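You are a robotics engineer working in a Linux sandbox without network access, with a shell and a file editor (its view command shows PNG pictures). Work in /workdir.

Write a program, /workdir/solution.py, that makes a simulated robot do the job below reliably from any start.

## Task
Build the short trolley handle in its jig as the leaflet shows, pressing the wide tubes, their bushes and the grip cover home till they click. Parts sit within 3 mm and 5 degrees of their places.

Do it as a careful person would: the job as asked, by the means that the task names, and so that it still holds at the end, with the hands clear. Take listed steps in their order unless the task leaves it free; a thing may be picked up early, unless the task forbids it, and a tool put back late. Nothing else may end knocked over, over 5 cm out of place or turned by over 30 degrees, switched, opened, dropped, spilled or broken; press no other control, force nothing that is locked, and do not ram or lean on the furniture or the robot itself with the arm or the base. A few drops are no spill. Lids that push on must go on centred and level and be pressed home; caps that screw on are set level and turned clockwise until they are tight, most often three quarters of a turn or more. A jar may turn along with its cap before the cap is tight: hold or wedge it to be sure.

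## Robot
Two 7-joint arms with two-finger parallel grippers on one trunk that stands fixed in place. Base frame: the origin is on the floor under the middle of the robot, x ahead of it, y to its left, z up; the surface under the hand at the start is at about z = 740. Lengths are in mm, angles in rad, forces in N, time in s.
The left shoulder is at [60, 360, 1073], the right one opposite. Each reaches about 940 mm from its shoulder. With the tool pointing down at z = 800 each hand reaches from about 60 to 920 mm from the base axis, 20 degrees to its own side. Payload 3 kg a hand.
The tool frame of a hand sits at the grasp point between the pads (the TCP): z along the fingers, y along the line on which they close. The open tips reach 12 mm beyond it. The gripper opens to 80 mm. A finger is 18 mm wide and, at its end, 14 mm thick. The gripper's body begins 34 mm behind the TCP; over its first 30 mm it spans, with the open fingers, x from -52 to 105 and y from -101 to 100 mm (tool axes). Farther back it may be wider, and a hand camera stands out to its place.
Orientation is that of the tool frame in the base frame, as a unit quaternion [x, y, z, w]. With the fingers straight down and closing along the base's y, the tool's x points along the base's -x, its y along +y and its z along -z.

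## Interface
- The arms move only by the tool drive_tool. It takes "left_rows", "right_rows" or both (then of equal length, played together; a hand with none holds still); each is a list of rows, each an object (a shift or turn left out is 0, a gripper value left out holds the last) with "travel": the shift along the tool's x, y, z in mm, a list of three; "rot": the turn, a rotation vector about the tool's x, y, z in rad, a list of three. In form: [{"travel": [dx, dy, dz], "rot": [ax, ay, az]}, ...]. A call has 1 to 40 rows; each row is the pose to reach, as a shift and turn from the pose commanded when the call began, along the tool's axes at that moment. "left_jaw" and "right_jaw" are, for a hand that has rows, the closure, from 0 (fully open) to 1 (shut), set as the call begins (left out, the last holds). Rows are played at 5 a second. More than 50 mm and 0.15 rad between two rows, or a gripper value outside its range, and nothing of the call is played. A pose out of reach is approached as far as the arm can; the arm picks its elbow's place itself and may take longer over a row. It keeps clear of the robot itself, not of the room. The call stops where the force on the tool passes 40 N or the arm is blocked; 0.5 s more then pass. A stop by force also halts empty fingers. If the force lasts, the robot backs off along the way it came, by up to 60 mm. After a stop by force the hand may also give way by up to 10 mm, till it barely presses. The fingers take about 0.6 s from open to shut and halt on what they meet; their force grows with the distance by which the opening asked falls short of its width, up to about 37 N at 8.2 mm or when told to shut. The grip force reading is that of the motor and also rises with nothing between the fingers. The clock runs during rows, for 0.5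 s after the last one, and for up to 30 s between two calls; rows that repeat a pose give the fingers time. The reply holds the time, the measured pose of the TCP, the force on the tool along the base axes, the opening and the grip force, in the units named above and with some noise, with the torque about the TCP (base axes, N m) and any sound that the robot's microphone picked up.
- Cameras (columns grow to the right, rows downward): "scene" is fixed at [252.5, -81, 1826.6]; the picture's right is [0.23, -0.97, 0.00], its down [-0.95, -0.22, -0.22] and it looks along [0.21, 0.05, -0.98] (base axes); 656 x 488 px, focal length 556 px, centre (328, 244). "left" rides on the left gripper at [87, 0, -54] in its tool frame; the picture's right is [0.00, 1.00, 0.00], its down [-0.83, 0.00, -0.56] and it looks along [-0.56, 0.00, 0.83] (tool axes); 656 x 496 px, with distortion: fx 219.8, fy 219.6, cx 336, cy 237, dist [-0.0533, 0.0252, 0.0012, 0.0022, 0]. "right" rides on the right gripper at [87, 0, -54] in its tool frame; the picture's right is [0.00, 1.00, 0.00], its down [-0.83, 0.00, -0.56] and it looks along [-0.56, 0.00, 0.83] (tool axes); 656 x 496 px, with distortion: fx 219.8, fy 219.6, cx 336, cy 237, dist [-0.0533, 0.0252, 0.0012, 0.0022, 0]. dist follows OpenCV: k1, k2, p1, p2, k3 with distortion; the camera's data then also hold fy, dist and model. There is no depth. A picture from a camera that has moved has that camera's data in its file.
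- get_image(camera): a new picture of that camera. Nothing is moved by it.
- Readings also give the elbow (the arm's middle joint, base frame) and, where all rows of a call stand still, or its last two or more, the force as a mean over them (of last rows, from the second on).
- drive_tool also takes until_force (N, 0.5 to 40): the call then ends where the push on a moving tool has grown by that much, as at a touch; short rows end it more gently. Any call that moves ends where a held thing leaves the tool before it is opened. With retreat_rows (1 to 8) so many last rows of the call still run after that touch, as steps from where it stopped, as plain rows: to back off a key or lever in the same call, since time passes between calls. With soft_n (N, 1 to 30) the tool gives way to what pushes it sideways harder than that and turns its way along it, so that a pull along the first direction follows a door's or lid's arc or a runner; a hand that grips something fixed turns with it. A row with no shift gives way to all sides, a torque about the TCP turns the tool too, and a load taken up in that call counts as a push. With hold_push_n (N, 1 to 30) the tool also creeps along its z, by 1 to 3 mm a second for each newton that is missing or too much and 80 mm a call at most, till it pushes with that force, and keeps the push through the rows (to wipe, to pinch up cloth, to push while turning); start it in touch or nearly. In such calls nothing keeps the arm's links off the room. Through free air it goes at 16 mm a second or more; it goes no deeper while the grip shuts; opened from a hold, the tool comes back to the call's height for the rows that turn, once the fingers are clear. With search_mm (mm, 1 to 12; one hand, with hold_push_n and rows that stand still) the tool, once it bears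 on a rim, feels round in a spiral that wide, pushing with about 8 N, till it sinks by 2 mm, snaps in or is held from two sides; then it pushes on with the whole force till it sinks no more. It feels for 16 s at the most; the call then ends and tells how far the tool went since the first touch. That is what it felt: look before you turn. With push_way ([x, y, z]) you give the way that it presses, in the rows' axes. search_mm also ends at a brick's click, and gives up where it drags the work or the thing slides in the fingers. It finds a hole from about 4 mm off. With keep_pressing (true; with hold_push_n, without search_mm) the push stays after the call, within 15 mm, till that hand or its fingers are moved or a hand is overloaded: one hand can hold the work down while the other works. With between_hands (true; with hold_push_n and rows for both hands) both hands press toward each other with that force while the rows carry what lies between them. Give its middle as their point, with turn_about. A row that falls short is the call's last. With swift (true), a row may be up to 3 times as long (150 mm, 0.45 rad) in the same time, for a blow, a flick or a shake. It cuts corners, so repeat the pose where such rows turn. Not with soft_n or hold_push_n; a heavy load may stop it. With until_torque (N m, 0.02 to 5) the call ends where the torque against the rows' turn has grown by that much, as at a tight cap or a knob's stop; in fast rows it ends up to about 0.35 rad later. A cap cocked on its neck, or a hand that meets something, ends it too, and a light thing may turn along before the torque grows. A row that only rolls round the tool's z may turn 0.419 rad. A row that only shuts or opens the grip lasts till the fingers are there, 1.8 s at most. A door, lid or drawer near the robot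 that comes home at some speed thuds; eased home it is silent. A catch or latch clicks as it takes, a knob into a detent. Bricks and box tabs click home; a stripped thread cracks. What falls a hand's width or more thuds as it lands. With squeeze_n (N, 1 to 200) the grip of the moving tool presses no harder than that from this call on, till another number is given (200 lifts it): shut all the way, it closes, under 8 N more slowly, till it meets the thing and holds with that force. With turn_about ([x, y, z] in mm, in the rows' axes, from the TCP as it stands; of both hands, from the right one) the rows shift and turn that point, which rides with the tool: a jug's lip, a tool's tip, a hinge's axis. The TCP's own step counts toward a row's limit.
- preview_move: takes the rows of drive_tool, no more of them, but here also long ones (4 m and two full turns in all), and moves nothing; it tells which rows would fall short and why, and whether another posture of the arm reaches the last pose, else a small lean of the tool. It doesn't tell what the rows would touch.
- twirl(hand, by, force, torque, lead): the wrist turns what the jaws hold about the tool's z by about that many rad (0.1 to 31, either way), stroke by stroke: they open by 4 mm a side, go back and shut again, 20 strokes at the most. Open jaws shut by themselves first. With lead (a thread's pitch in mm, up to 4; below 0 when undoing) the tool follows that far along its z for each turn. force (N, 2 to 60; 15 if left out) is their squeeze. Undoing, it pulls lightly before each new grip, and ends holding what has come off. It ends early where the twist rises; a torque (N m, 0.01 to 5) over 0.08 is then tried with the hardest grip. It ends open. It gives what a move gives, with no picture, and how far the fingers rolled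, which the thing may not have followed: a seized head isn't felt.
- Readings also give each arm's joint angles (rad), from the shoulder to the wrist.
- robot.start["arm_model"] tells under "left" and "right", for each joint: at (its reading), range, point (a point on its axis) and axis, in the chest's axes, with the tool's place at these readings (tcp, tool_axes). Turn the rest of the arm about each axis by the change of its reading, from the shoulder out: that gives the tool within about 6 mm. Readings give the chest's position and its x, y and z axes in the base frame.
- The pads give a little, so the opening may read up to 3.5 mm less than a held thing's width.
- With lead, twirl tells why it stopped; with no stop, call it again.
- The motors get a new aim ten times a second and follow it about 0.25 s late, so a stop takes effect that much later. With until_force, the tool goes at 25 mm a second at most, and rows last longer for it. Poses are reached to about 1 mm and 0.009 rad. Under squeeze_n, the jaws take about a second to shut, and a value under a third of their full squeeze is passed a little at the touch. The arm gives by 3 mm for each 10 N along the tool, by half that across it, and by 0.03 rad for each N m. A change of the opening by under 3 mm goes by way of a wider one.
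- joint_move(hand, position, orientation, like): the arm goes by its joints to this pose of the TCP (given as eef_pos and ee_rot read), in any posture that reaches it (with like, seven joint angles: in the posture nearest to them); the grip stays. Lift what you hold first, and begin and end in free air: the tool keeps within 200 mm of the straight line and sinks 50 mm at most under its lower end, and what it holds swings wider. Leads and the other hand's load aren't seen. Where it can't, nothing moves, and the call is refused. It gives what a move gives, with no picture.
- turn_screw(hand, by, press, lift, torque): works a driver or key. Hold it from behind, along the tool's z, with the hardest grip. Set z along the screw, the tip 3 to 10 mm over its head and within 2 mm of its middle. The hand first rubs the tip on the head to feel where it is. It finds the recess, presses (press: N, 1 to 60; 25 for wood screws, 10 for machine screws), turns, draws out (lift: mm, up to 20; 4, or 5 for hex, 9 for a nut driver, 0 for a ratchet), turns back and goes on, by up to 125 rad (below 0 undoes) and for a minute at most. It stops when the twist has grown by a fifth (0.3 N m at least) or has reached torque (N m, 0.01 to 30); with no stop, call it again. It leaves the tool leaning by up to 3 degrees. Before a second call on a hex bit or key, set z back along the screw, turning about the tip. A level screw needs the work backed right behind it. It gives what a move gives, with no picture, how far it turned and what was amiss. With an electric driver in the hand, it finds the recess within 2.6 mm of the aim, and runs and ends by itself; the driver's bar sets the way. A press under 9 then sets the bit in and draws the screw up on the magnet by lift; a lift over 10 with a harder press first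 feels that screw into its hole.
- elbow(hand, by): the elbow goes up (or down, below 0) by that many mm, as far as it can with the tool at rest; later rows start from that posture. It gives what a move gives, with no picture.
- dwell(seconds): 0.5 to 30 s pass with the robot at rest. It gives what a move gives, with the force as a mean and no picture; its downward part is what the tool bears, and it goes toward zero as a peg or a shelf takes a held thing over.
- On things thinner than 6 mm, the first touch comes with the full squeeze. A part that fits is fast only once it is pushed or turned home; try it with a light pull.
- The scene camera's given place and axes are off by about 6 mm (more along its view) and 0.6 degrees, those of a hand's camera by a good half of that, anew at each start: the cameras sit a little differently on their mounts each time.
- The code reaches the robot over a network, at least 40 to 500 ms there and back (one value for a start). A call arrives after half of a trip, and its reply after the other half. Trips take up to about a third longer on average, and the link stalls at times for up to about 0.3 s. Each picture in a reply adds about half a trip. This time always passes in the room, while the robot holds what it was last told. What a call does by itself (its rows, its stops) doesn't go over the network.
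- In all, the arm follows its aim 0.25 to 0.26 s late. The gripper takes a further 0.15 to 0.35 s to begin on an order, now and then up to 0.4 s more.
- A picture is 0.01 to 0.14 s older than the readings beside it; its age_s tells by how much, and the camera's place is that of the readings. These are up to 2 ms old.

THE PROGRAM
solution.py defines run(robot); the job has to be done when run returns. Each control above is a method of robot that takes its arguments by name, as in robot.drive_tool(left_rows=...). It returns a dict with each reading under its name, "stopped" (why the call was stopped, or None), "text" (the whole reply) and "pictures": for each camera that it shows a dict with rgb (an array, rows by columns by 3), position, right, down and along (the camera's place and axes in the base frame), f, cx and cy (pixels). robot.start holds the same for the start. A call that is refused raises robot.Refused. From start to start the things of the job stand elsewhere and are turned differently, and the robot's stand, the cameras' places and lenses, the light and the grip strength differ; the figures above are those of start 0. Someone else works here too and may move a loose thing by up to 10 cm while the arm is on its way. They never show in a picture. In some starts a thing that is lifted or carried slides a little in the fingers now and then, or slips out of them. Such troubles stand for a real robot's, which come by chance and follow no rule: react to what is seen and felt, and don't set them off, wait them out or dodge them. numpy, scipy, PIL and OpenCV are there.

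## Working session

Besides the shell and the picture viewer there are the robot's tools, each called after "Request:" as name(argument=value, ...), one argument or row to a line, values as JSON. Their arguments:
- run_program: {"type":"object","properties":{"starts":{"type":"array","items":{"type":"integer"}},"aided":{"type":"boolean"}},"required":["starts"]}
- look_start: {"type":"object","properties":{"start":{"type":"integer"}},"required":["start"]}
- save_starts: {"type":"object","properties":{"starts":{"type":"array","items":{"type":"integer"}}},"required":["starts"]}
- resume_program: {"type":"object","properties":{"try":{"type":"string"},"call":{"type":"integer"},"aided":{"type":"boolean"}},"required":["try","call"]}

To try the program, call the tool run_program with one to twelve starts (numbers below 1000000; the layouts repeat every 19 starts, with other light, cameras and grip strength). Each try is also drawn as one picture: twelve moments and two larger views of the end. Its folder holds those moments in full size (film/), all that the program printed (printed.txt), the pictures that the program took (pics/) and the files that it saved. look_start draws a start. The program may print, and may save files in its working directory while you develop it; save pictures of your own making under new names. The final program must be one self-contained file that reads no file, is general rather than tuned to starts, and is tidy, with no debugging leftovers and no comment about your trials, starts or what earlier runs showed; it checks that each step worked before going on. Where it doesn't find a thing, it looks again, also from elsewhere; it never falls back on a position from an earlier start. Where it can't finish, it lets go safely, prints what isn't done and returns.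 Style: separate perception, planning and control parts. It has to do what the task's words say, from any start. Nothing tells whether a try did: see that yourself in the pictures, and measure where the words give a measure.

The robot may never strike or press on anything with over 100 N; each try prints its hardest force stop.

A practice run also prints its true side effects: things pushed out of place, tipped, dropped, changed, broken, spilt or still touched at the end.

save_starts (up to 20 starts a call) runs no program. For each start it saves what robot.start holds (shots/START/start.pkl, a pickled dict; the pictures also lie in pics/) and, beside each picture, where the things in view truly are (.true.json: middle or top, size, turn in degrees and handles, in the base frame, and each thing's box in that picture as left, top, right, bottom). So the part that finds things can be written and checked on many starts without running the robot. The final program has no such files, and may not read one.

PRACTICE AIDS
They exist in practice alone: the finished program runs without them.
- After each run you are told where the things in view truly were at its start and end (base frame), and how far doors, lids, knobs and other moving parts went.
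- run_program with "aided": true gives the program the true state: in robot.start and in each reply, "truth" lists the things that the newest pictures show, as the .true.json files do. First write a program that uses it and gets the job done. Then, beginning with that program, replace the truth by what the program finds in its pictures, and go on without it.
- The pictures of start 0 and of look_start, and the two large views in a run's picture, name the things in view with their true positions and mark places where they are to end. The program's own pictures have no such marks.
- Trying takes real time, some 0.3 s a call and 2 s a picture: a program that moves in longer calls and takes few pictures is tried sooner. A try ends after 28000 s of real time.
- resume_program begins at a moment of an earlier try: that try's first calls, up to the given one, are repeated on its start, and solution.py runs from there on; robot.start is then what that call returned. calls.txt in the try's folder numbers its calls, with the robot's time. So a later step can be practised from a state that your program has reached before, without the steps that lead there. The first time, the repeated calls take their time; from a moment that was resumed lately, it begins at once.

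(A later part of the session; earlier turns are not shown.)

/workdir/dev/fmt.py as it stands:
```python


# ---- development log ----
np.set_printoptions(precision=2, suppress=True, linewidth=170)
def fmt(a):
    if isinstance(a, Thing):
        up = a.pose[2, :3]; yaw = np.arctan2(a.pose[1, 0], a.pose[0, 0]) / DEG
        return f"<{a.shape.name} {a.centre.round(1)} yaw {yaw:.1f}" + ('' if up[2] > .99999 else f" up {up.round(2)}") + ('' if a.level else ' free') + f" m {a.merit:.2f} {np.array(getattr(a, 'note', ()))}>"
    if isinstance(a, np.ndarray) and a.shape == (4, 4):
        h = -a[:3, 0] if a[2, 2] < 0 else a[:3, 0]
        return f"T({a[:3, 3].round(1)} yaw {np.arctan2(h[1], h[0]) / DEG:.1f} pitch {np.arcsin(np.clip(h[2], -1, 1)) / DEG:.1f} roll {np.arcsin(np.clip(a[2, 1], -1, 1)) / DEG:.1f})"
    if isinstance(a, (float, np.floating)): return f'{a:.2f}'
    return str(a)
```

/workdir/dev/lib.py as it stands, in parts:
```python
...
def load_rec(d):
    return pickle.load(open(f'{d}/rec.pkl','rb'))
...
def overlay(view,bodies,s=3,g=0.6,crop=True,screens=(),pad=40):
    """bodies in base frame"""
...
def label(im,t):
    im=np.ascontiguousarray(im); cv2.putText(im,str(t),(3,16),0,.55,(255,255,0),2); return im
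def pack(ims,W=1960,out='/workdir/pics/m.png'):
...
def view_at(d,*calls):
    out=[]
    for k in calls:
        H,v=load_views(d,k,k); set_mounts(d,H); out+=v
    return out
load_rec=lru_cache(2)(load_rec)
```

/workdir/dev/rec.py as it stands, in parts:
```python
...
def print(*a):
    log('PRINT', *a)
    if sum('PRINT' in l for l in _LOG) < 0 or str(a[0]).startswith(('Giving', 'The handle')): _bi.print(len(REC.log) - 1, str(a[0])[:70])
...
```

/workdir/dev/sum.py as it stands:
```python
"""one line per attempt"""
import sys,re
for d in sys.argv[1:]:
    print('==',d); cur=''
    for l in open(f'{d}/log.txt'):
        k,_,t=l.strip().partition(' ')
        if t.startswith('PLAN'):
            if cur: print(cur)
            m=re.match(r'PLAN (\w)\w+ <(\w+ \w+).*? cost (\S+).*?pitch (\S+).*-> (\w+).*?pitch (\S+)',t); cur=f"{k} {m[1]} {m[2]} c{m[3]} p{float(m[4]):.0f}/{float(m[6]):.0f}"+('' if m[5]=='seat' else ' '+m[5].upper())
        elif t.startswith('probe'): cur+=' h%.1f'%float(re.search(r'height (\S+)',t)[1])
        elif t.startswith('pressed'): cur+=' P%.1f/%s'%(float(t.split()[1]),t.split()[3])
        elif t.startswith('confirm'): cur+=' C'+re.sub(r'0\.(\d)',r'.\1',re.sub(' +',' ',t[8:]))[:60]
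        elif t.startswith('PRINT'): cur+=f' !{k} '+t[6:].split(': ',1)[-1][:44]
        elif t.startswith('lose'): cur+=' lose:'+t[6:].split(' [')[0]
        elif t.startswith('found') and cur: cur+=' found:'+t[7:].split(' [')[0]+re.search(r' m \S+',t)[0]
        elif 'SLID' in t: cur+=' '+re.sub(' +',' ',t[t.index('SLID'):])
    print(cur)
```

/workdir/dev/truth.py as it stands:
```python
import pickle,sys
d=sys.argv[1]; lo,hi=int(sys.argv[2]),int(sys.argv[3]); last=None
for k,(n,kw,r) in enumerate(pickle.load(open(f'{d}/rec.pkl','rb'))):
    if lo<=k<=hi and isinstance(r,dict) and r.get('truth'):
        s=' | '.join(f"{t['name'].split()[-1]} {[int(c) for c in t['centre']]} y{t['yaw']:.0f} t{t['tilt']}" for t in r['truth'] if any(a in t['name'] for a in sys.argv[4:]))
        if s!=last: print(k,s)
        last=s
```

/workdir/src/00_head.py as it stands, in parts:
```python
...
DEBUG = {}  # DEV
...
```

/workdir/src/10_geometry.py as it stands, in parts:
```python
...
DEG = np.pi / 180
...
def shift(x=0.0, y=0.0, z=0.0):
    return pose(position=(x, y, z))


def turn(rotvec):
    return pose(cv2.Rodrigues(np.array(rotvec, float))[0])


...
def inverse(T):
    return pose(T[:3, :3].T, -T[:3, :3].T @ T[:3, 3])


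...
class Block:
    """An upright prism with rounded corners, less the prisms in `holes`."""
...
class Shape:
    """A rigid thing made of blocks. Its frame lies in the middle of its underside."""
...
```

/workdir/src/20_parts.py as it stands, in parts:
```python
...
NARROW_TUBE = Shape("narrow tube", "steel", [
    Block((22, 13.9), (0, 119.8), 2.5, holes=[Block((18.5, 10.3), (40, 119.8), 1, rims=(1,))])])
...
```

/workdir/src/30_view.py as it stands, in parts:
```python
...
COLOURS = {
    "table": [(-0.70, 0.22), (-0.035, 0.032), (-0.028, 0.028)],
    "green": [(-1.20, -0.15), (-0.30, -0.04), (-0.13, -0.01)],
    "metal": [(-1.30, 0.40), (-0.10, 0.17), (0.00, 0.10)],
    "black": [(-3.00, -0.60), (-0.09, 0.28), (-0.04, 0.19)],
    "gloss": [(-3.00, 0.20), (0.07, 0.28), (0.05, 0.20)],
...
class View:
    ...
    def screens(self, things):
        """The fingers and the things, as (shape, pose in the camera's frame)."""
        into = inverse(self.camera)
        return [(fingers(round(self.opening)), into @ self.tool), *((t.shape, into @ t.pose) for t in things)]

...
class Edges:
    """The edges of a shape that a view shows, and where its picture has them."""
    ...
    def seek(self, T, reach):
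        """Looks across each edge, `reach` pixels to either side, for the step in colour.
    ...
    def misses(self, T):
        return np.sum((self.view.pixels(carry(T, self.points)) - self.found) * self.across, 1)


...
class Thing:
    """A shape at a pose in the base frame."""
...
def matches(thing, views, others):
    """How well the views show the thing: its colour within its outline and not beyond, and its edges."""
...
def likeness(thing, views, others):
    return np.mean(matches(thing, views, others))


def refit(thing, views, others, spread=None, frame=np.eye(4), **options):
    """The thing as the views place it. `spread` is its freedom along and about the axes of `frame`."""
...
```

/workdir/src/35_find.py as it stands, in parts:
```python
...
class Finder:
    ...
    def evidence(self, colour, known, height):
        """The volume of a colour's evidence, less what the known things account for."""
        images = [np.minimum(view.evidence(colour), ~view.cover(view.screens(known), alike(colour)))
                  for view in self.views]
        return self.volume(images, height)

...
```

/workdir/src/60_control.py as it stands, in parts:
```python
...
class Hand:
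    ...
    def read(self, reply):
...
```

```bash
cd /workdir; python dev/sum.py runs/021_start17 | tail -2 | cut -c1-300; grep -E " stand <|narrow tube" runs/021_start17/log.txt | grep -v GRIP | cut -c1-420 | head -14; echo; python dev/sum.py runs/021_start11 | grep -E '==|!|RELAY|ASIDE|h[0-9.]+ h' | cut -c1-250; grep -E "left the tool|review|options" runs/021_start11/log.txt | tail -32 | head -7 | cut -c1-260
```

```text
189 r narrow tube c0.88 p0/-1 h-0.1 P-0.1/0 C[.56 .41 .34 .38 .34 .27 .19]
216 r narrow tube c1.04 p-0/1 !229 the part slipped out of the fingers found:narrow tube m 0.50 lose:narrow tube !320 the part is not to be found, or not to be go found:narrow tube m 0.48 lose:narrow tube !406 the part is not to be found, or not to be go found:narrow tube m 0.60 lose:narrow tube !43
  41 stand <tube stand [ 669.1 -223.2  754.8] yaw -90.2 m 0.83 [0.97 0.   0.7 ]> <narrow tube [ 698.3 -228.3  807.9] yaw -89.6 up [ 0.01 -0.    1.  ] free m 0.71 [0.89 0.05 0.58]> <narrow tube [ 638.3 -227.8  807.9] yaw -90.2 up [-0.01  0.    1.  ] free m 0.66 [0.93 0.2  0.59]> <push rod [ 698.3 -288.   800.3] yaw -90.2 up [-0.01  0.01  1.  ] free m 0.83 [0.95 0.   0.71]> <push rod [ 638.1 -287.9  800.3] yaw -90.2 up
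 189 PLAN right <narrow tube [ 638.3 -227.8  807.9] yaw -90.2 up [-0.01  0.    1.  ] free m 0.66 [0.93 0.2  0.59]> cost 0.88 w 13.90 29.90 T([ 638.2 -228.5  859.1] yaw 89.7 pitch 0.0 roll -0.2) -> seat T([584.8 -20.5 877.1] yaw 90.0 pitch -0.8 roll -0.0) None
 194 update <narrow tube [ 638.8 -227.8  807.8] yaw -91.0 free m 0.82 [0.94 0.02 0.71]> moved [ 0.45 -0.03 -0.11] last 0.80 [0.94 0.03 0.7 ]
 198 update <narrow tube [ 638.8 -227.8  807.9] yaw -90.5 free m 0.83 [0.94 0.04 0.76]> moved [-0.03 -0.01  0.09] last 0.83 [0.89 0.06 0.83]
 216 PLAN right <narrow tube [ 698.3 -228.3  807.9] yaw -89.6 up [ 0.01 -0.    1.  ] free m 0.71 [0.89 0.05 0.58]> cost 1.04 w 13.90 29.90 T([ 698.3 -227.9  859.1] yaw 90.4 pitch -0.0 roll 0.0) -> seat T([585.1 119.7 877.1] yaw 89.8 pitch 0.6 roll 0.0) None
 220 update <narrow tube [ 699.1 -228.2  807.8] yaw -90.7 free m 0.71 [0.74 0.03 0.7 ]> moved [ 0.79  0.12 -0.11] last 0.63 [0.62 0.06 0.69]
 224 update <narrow tube [ 698.9 -228.3  807.8] yaw -91.3 free m 0.73 [0.77 0.03 0.72]> moved [-0.17 -0.06  0.02] last 0.77 [0.81 0.03 0.76]
 229 PRINT narrow tube: the part slipped out of the fingers
 238     polish <narrow tube [ 892.8 -115.2  747. ] yaw 86.1 up [ 0. -1.  0.] m 0.53 [0.92 0.3  0.44]> <narrow tube [ 892.8 -116.8  751. ] yaw -2.5 up [1. 0. 0.] m 0.52 [0.93 0.33 0.45]> <narrow tube [ 892.8 -115.2  747. ] yaw -93.9 up [ 0. -1.  0.] m 0.48 [0.84 0.31 0.42]>
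 238     ? <narrow tube [ 892.8 -115.2  747. ] yaw 86.1 up [ 0. -1.  0.] m 0.53 [0.92 0.3  0.44]>
 246     polish <narrow tube [ 895.9 -113.2  747. ] yaw 86.4 up [ 0. -1.  0.] m 0.42 [0.97 0.59 0.45]> <narrow tube [ 894.8 -113.1  747. ] yaw -93.6 up [ 0. -1.  0.] m 0.41 [0.93 0.57 0.45]> <narrow tube [ 894.8 -117.6  750.6] yaw 78.4 up [-1.   -0.08 -0.01] free m 0.44 [0.96 0.52 0.44]>
 246 review <narrow tube [ 892.8 -115.2  747. ] yaw 86.1 up [ 0. -1.  0.] m 0.53 [0.92 0.3  0.44]> -> <narrow tube [ 895.9 -113.2  747. ] yaw 86.4 up [ 0. -1.  0.] m 0.42 [0.97 0.59 0.45]>
 246     polish <narrow tube [ 875.8 -118.1  751. ] yaw -3.6 up [1. 0. 0.] m 0.39 [0.76 0.27 0.28]> <narrow tube [ 870.7 -114.6  747. ] yaw 82.4 up [ 0. -1.  0.] m 0.37 [0.64 0.17 0.27]> <narrow tube [ 875.7 -118.   751. ] yaw 176.4 up [1. 0. 0.] m 0.27 [0.5  0.28 0.31]>
 246     polish <narrow tube [ 872.5 -117.3  799.9] yaw 0.8 m 0.31 [0.88 0.46 0.2 ]> <narrow tube [ 870.8 -118.3  799.9] yaw 15.5 m 0.31 [0.86 0.42 0.18]> <narrow tube [ 870.5 -116.5  799.9] yaw 162.7 m 0.30 [0.88 0.48 0.21]>

== runs/021_start11
58 l return spring c0.42 p-0/-0 ASIDE found:return spring m 0.53
142 r wide tube c5.42 p-6/86 RELAY
168 l wide tube c0.02 p-0/0 h17.1 h17.2 h0.3 P0.3/1 C[.66 .6 .59 .57 .57 .53 .46]
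188 l guide bush c0.30 p-0/-0 h7.0 h6.7 h7.1 h7.1 h0.3 P0.3/1 C[ .73 .53 .42 .36 .13 -.19 -.31]
284 l narrow tube c2.57 p35/35 !299 the part slipped out of the fingers found:narrow tube m 0.50 lose:narrow tube !389 the part is not to be found, or not to be go found:narrow tube m 0.52
423 l narrow tube c4.88 p6/30 RELAY lose:narrow tube !434 the part is not where it was found:narrow tube m 0.59 lose:narrow tube !450 the part is not to be found, or not to be go found:narrow tube m 0.53
474 l narrow tube c8.44 p-0/40 RELAY lose:narrow tube !478 the part is not where it was found:narrow tube m 0.61 lose:narrow tube !494 the part is not to be found, or not to be go found:narrow tube m 0.56 lose:narrow tube !510 the part is not to be f
 415 review <narrow tube [925.6 485.1 747. ] yaw -80.5 up [ 0. -1.  0.] m 0.52 [0.87 0.28 0.45]> -> <narrow tube [925.3 485.7 747. ] yaw -81.1 up [ 0. -1.  0.] m 0.43 [0.86 0.33 0.35]>
 423 review <narrow tube [710.6 287.4 751. ] yaw -115.1 up [1. 0. 0.] m 0.28 [0.81 0.47 0.21]> -> <narrow tube [706.6 284.6 755.6] yaw 151.2 up [ 1.   -0.04  0.01] free m 0.52 [0.72 0.31 0.69]>
 423 options None 34.20 4.90
 450 review <narrow tube [703.9 285.8 751. ] yaw 72.9 up [1. 0. 0.] m 0.48 [0.84 0.34 0.46]> -> <narrow tube [704.  285.6 751.2] yaw 162.7 up [ 0.49 -0.87 -0.  ] free m 0.59 [0.78 0.29 0.73]>
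 450 options None None
 466 review <narrow tube [712.9 314.9 751. ] yaw -17.6 up [-0.54 -0.84 -0.01] free m 0.45 [0.63 0.2  0.46]> -> <narrow tube [713.  315.  751.8] yaw -17.5 up [-0.52 -0.86 -0.  ] free m 0.45 [0.61 0.21 0.49]>
 474 review <narrow tube [708.9 282.8 760.1] yaw 162.4 up [ 0.56 -0.83  0.01] free m 0.48 [0.78 0.26 0.48]> -> <narrow tube [706.7 284.7 756.4] yaw -10.9 up [-0.94  0.33 -0.04] free m 0.53 [0.78 0.24 0.62]>
```

```bash
cd /workdir && cat dev/pics.py; awk '$1>=296 && $1<=308' runs/021_start11/log.txt | grep -v GRIP | cut -c1-170 | grep -E "look|left the"; awk '$1>=415 && $1<=450 && /look/{printf $1" "}' runs/021_start11/log.txt; python dev/truth.py runs/021_start11 298 305 "narrow tube" | cut -c1-200;  python dev/pics.py runs/021_start11 301 303 305 307 444 446
```

```text
exec(open('/workdir/dev/lib.py').read())
d=sys.argv[1]; ims=[]
for k in sys.argv[2:]:
    f=glob.glob(f'{d}/v_{int(k):04d}_*.png')[0]; ims.append(label((255*(np.array(Image.open(f).convert('RGB'))/255.)**.7).astype(np.uint8),f.split('/')[-1]))
pack(ims,W=1970)
 297    . look left
 302    . look left
 304    . look left
 306    . look left
 308    . look left
415 417 419 421 423 428 430 434 436 438 440 442 444 446 448 450 298 tube [636, 130, 826] y-90 t0 | tube [765, -92, 832] y-97 t0
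299 tube [636, 130, 826] y-90 t0 | tube [704, 286, 752] y163 t90Traceback (most recent call last):
  File "/workdir/dev/pics.py", line 4, in <module>
    f=glob.glob(f'{d}/v_{int(k):04d}_*.png')[0]; ims.append(label((255*(np.array(Image.open(f).convert('RGB'))/255.)**.7).astype(np.uint8),f.split('/')[-1]))
      ~~~~~~~~~~~~~~~~~~~~~~~~~~~~~~~~~~~~~~^^^
IndexError: list index out of range
```

View /workdir/pics/m.png

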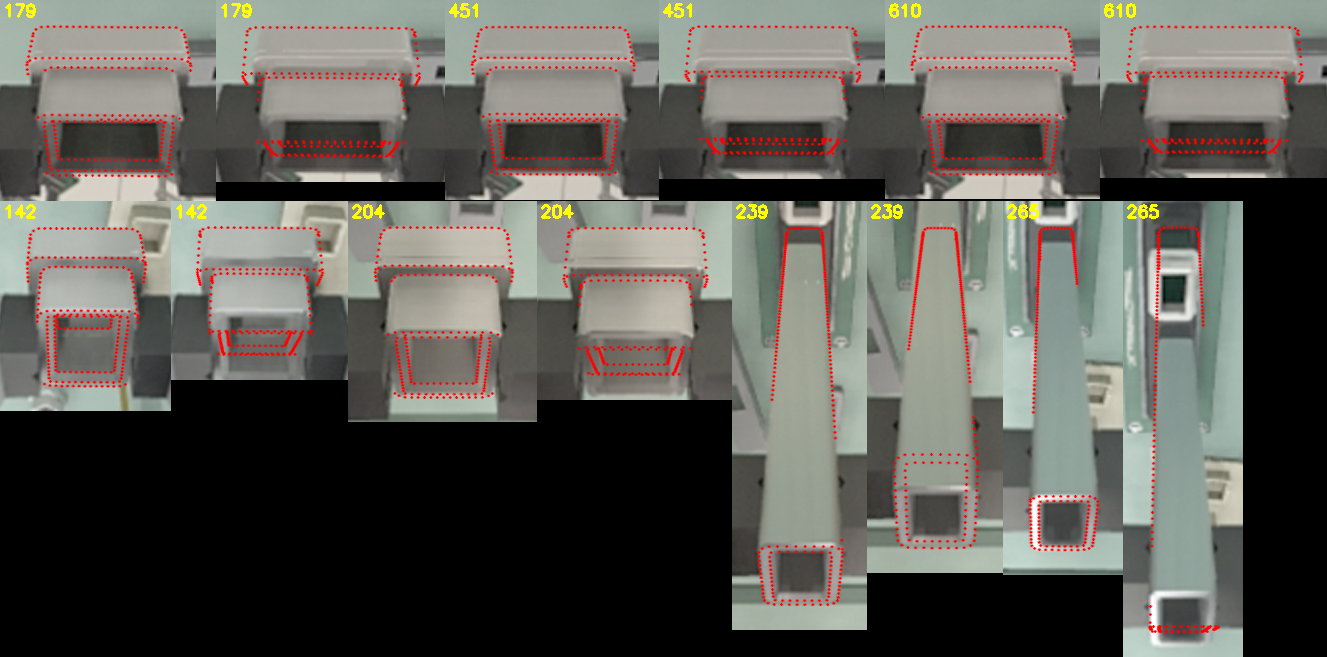

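```bash
cd /workdir && python dev/pics.py runs/021_start11 302 304 306 444 446 448 && python -c "
from PIL import Image
im=Image.open('/workdir/pics/m.png'); im.resize((im.width*4//5,im.height*4//5),Image.LANCZOS).save('/workdir/pics/m.png')"; awk '$1>=298 && $1<=300' runs/021_start11/log.txt | cut -c1-200
```

```text
 298    . 609s l 6 T([765.  -90.2 882.2] yaw -96.5 pitch 34.6 roll -0.3) e [ 0.  -0.3 -0.3] F [-0.4 -0.3 -0.7] w 13.40 {'until_force': 15}  
 299    . 614s l 22 T([ 633.5  271.1 1027.3] yaw -89.8 pitch 34.5 roll 0.1) e [-1.  -1.  -0.7] F [-0.9  1.2 -0.4] w 0.00  stopped in row 22 (left hand): the held thing left the tool; the comma {'heard
 299 PRINT narrow tube: the part slipped out of the fingers
 300    . 618s l 18 T([ 679.7  599.5 1130.7] yaw -0.3 pitch 0.2 roll 0.0) e [-0.3 -0.5  0.7] F [-0.7 -0.5 -0.5] w 0.00   
```

View /workdir/pics/m.png

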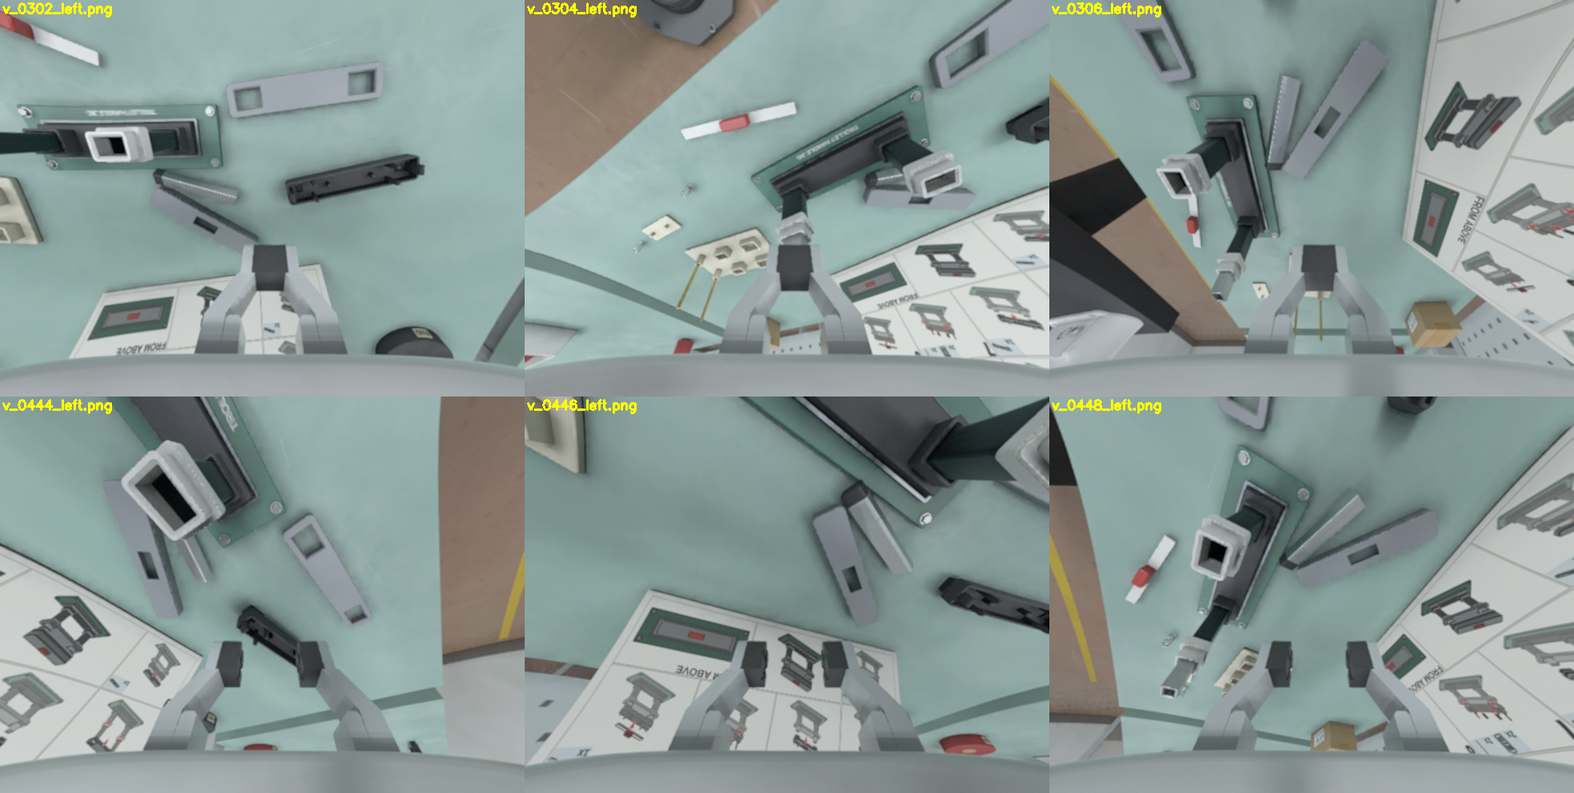

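```bash
cd /workdir && awk '$1>=300 && $1<=434' runs/021_start11/log.txt | grep -E " \? |review|update|found" | sed 's/narrow tube//g' | cut -c1-210; grep -h "? <leaflet" runs/021_start11/log.txt runs/021_start17/log.txt | cut -c1-150; python - <<'E'
exec(open('/workdir/dev/lib.py').read())
for d in ('runs/021_start11','runs/021_start17'):
    for n,kw,r in load_rec(d)[:60]:
        t=[t for t in r.get('truth') or [] if t['name']=='leaflet']
        if t: print({k:v for k,v in t[0].items() if k in('centre','yaw','size')}); break
ims=[]
for d,k,T in (('runs/021_start17',242,shift(895.9,-113.2,747)@turn(Z*86.4*DEG)@turn(X*-90*DEG)@shift(z=-60)),('runs/021_start11',446,shift(704,285.6,751.2)@turn(Z*162.7*DEG)@turn(Y*-29.3*DEG)@turn(X*-90*DEG)@shift(z=-60)),('runs/021_start11',448,0),('runs/021_start11',434,0)):
    v,=view_at(d,k); T=T0 if np.isscalar(T) else T; T0=T
    ims.append(label(overlay(v,[(NARROW_TUBE,T)],s=1 if k==242 else 3,pad=150 if k==242 else 40),k)); print(matches(Thing(NARROW_TUBE,T),[v],[]),DEBUG['like'])
    if k==446: v.rgb=np.dstack([(v.evidence('steel')*127+127).astype(np.uint8)]*3); ims.append(overlay(v,[(NARROW_TUBE,T)],s=3,g=1))
pack(ims)
E
```

```text
 308     ? < [703.8 285.2 751. ] yaw 72.5 up [1. 0. 0.] m 0.47 [0.84 0.3  0.4 ]>
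 317 review < [703.8 285.2 751. ] yaw 72.5 up [1. 0. 0.] m 0.47 [0.84 0.3  0.4 ]> -> < [704.  285.4 750.6] yaw 162.8 up [ 0.43 -0.9  -0.01] free m 0.52 [0.74 0.31 0.66]>
 317     ? < [712.8 313.4 751. ] yaw -106.7 up [1. 0. 0.] m 0.35 [0.65 0.22 0.27]>
 325 review < [712.8 313.4 751. ] yaw -106.7 up [1. 0. 0.] m 0.35 [0.65 0.22 0.27]> -> < [714.8 312.9 754.5] yaw -24.9 up [-1.   -0.03 -0.  ] free m 0.46 [0.69 0.24 0.46]>
 325     ? < [461.4 283.7 793.6] yaw -80.3 up [ 0.43  0.32 -0.84] free m 0.41 [0.59 0.05 0.32]>
 334 review < [461.4 283.7 793.6] yaw -80.3 up [ 0.43  0.32 -0.84] free m 0.41 [0.59 0.05 0.32]> -> < [463.9 284.6 792.1] yaw 178.6 up [0.43 0.48 0.76] free m -0.09 [-0.27  0.03  0.12]>
 372     ? < [976.5 493.4 747. ] yaw -80.9 up [ 0. -1.  0.] m 0.45 [0.96 0.37 0.31]>
 381 review < [976.5 493.4 747. ] yaw -80.9 up [ 0. -1.  0.] m 0.45 [0.96 0.37 0.31]> -> < [970.8 493.2 747. ] yaw -80.0 up [ 0. -1.  0.] m 0.42 [0.94 0.47 0.38]>
 381     ? < [1034.3  452.9  747. ] yaw 9.8 up [ 0. -1.  0.] m 0.59 [0.93 0.24 0.49]>
 381 review < [1034.3  452.9  747. ] yaw 9.8 up [ 0. -1.  0.] m 0.59 [0.93 0.24 0.49]> -> < [1034.3  452.9  747. ] yaw 9.8 up [ 0. -1.  0.] m 0.00 [0. 0. 0.]>
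 381     ? < [928.7 485.8 747. ] yaw -81.0 up [ 0. -1.  0.] m 0.46 [0.95 0.31 0.29]>
 389 review < [928.7 485.8 747. ] yaw -81.0 up [ 0. -1.  0.] m 0.46 [0.95 0.31 0.29]> -> < [926.9 485.8 747. ] yaw -80.5 up [ 0. -1.  0.] m 0.50 [0.84 0.31 0.46]>
 389 found < [926.9 485.8 747. ] yaw -80.5 up [ 0. -1.  0.] m 0.50 [0.84 0.31 0.46]>
 389 PRINT : the part is not to be found, or not to be got at
 397     ? < [973.1 493.1 747. ] yaw -80.6 up [ 0. -1.  0.] m 0.50 [0.9  0.33 0.43]>
 407 review < [973.1 493.1 747. ] yaw -80.6 up [ 0. -1.  0.] m 0.50 [0.9  0.33 0.43]> -> < [962.1 495.8 751. ] yaw -170.4 up [1. 0. 0.] m 0.43 [0.94 0.43 0.36]>
 407     ? < [925.6 485.1 747. ] yaw -80.5 up [ 0. -1.  0.] m 0.52 [0.87 0.28 0.45]>
 415 review < [925.6 485.1 747. ] yaw -80.5 up [ 0. -1.  0.] m 0.52 [0.87 0.28 0.45]> -> < [925.3 485.7 747. ] yaw -81.1 up [ 0. -1.  0.] m 0.43 [0.86 0.33 0.35]>
 415     ? < [710.6 287.4 751. ] yaw -115.1 up [1. 0. 0.] m 0.28 [0.81 0.47 0.21]>
 423 review < [710.6 287.4 751. ] yaw -115.1 up [1. 0. 0.] m 0.28 [0.81 0.47 0.21]> -> < [706.6 284.6 755.6] yaw 151.2 up [ 1.   -0.04  0.01] free m 0.52 [0.72 0.31 0.69]>
 423 found < [706.6 284.6 755.6] yaw 151.2 up [ 1.   -0.04  0.01] free m 0.52 [0.72 0.31 0.69]>
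 430 update < [706.3 284.3 755.2] yaw 118.7 up [ 0.99 -0.08  0.09] free m 0.41 [0.64 0.33 0.51]> moved [-0.25 -0.33 -0.34] last 0.46 [0.39 0.25 0.79]
 434 update < [706.3 284.5 755. ] yaw 118.0 up [ 0.99 -0.09  0.1 ] free m 0.38 [0.68 0.34 0.42]> moved [-0.06  0.21 -0.25] last 0.30 [0.73 0.35 0.22]
  41     ? <leaflet [978.5 292.  871.6] yaw -80.1 up [0.   0.82 0.57] m 0.55 [0.8  0.23 0.52]>
  41     ? <leaflet [939.3  87.  871.6] yaw -93.7 up [0.   0.82 0.57] m 0.50 [0.8  0.33 0.54]>
{'centre': [981.0, 289.0, 873.0], 'size': [420.0, 193.0, 265.0], 'yaw': -80.0}
{'centre': [942.0, 83.0, 873.0], 'size': [420.0, 193.0, 265.0], 'yaw': -94.0}
(np.float64(0.20562858395807115), np.float64(0.21718335745751988)) [0.86 0.66 0.22]
(np.float64(0.5633091057226178), np.float64(0.652322322632345)) [0.81 0.24 0.65]
(np.float64(0.34577867061141104), np.float64(0.674489703759457)) [0.75 0.4  0.67]
(np.float64(0.06846554102371138), np.float64(0.3728113008950089)) [0.61 0.54 0.37]
```

View /workdir/pics/m.png

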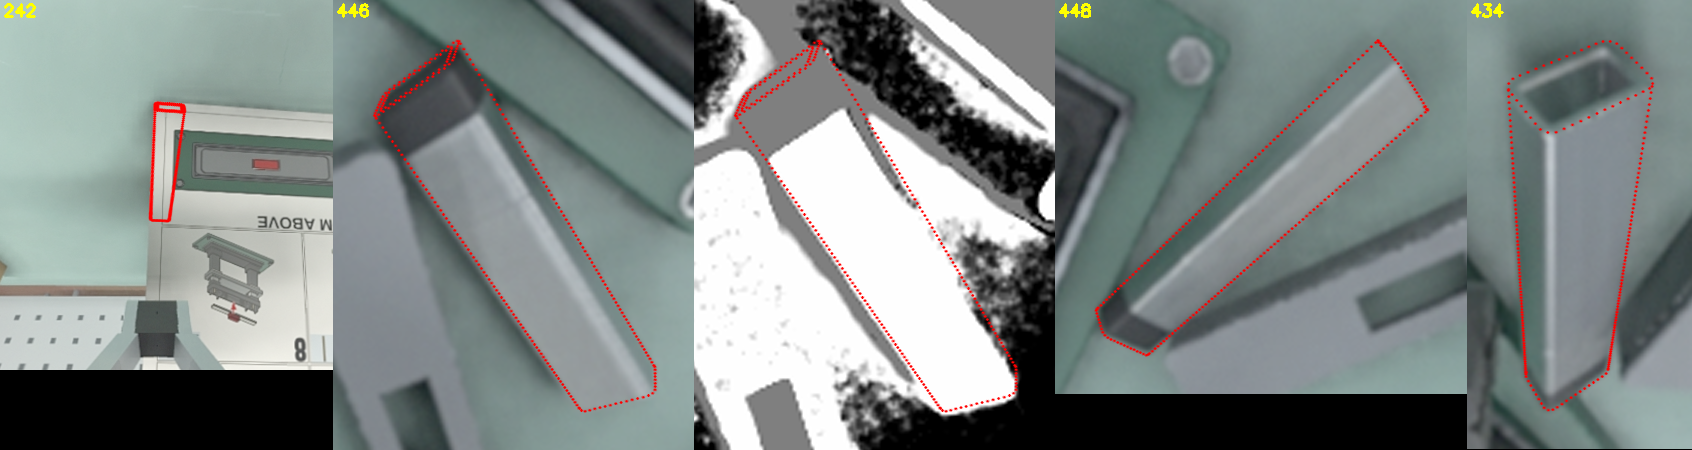

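```bash
cd /workdir && python - <<'E'
exec(open('/workdir/dev/lib.py').read())
d='runs/021_start11'; vs=view_at(d,302,306,446,448,450,434)
T=shift(704,285.6,751.2)@turn(Z*162.7*DEG)@turn(Y*-29.3*DEG)@turn(X*90*DEG)@shift(z=-60)
for L in (8,9,10,11,12,13,14):
    S=Shape("narrow tube","steel",[Block((22,13.9),(0,L),2.5,colour="black"),Block((22,13.9),(L,119.8),2.5,holes=[Block((18.5,10.3),(40,119.8),1,rims=(1,))],rims=(1,))])
    f=refit(Thing(S,T,False),vs,[],reaches=(2.5,1.5)); ms=[]
    for v in vs:
        C=inverse(v.camera)@f.pose; e=Edges(v,S,C,v.screens([])); e.seek(C,3); k=np.abs(e.points[:,2]-L)<.01
        if k.any(): ms.append(np.median(np.abs(e.misses(C)[k])))
    print(L,fmt(f),np.array(ms))
for lo in (-.6,-.45,-.35,-.25):
    COLOURS['steel'][0]=(lo,.6); out=[]
    vs=view_at(d,302,306,446,448,450,434); likeness(Thing(NARROW_TUBE,T),vs,[]); out.append(DEBUG['like'])
    for dd,ks in (('runs/021_start17',(220,224)),):
        likeness(Thing(NARROW_TUBE,shift(698.9,-228.3,747.9)@turn(Z*-91*DEG)),view_at(dd,*ks),[]); out.append(DEBUG['like'])
    print(lo,*out)
E
```

```text
8 <narrow tube [704.  286.2 750.9] yaw 162.7 up [0.49 0.87 0.  ] free m 0.39 [0.76 0.56 0.58]> [1.37 0.69 0.51 1.04 0.8  1.12]
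9 <narrow tube [704.  286.2 750.8] yaw 162.7 up [0.48 0.88 0.  ] free m 0.39 [0.76 0.57 0.59]> [2.77 2.56 1.42 2.86 0.66 0.65]
10 <narrow tube [704.  286.2 750.8] yaw 162.7 up [0.48 0.88 0.  ] free m 0.39 [0.76 0.56 0.59]> [2.24 1.82 1.11 2.15 2.16 0.23]
11 <narrow tube [704.  286.2 750.8] yaw 162.7 up [ 0.49  0.87 -0.  ] free m 0.40 [0.77 0.56 0.59]> [1.55 1.13 2.74 1.46 1.19 0.17]
12 <narrow tube [704.1 286.6 750.8] yaw 162.6 up [ 0.48  0.88 -0.01] free m 0.40 [0.77 0.56 0.61]> [0.51 0.14 0.98 0.38 0.26 0.38]
13 <narrow tube [704.  286.1 751.2] yaw 162.7 up [ 0.51  0.86 -0.  ] free m 0.42 [0.77 0.56 0.64]> [0.17 0.31 0.4  0.18 0.27 0.27]
14 <narrow tube [703.7 285.4 751. ] yaw 162.7 up [ 0.5   0.87 -0.01] free m 0.41 [0.76 0.58 0.65]> [0.14 0.5  0.14 0.22 0.56 0.39]
-0.6 [0.67 0.34 0.62] [0.7  0.45 0.68]
-0.45 [0.61 0.24 0.62] [0.69 0.45 0.68]
-0.35 [0.52 0.16 0.62] [0.67 0.44 0.68]
-0.25 [0.42 0.12 0.62] [0.49 0.43 0.68]
```

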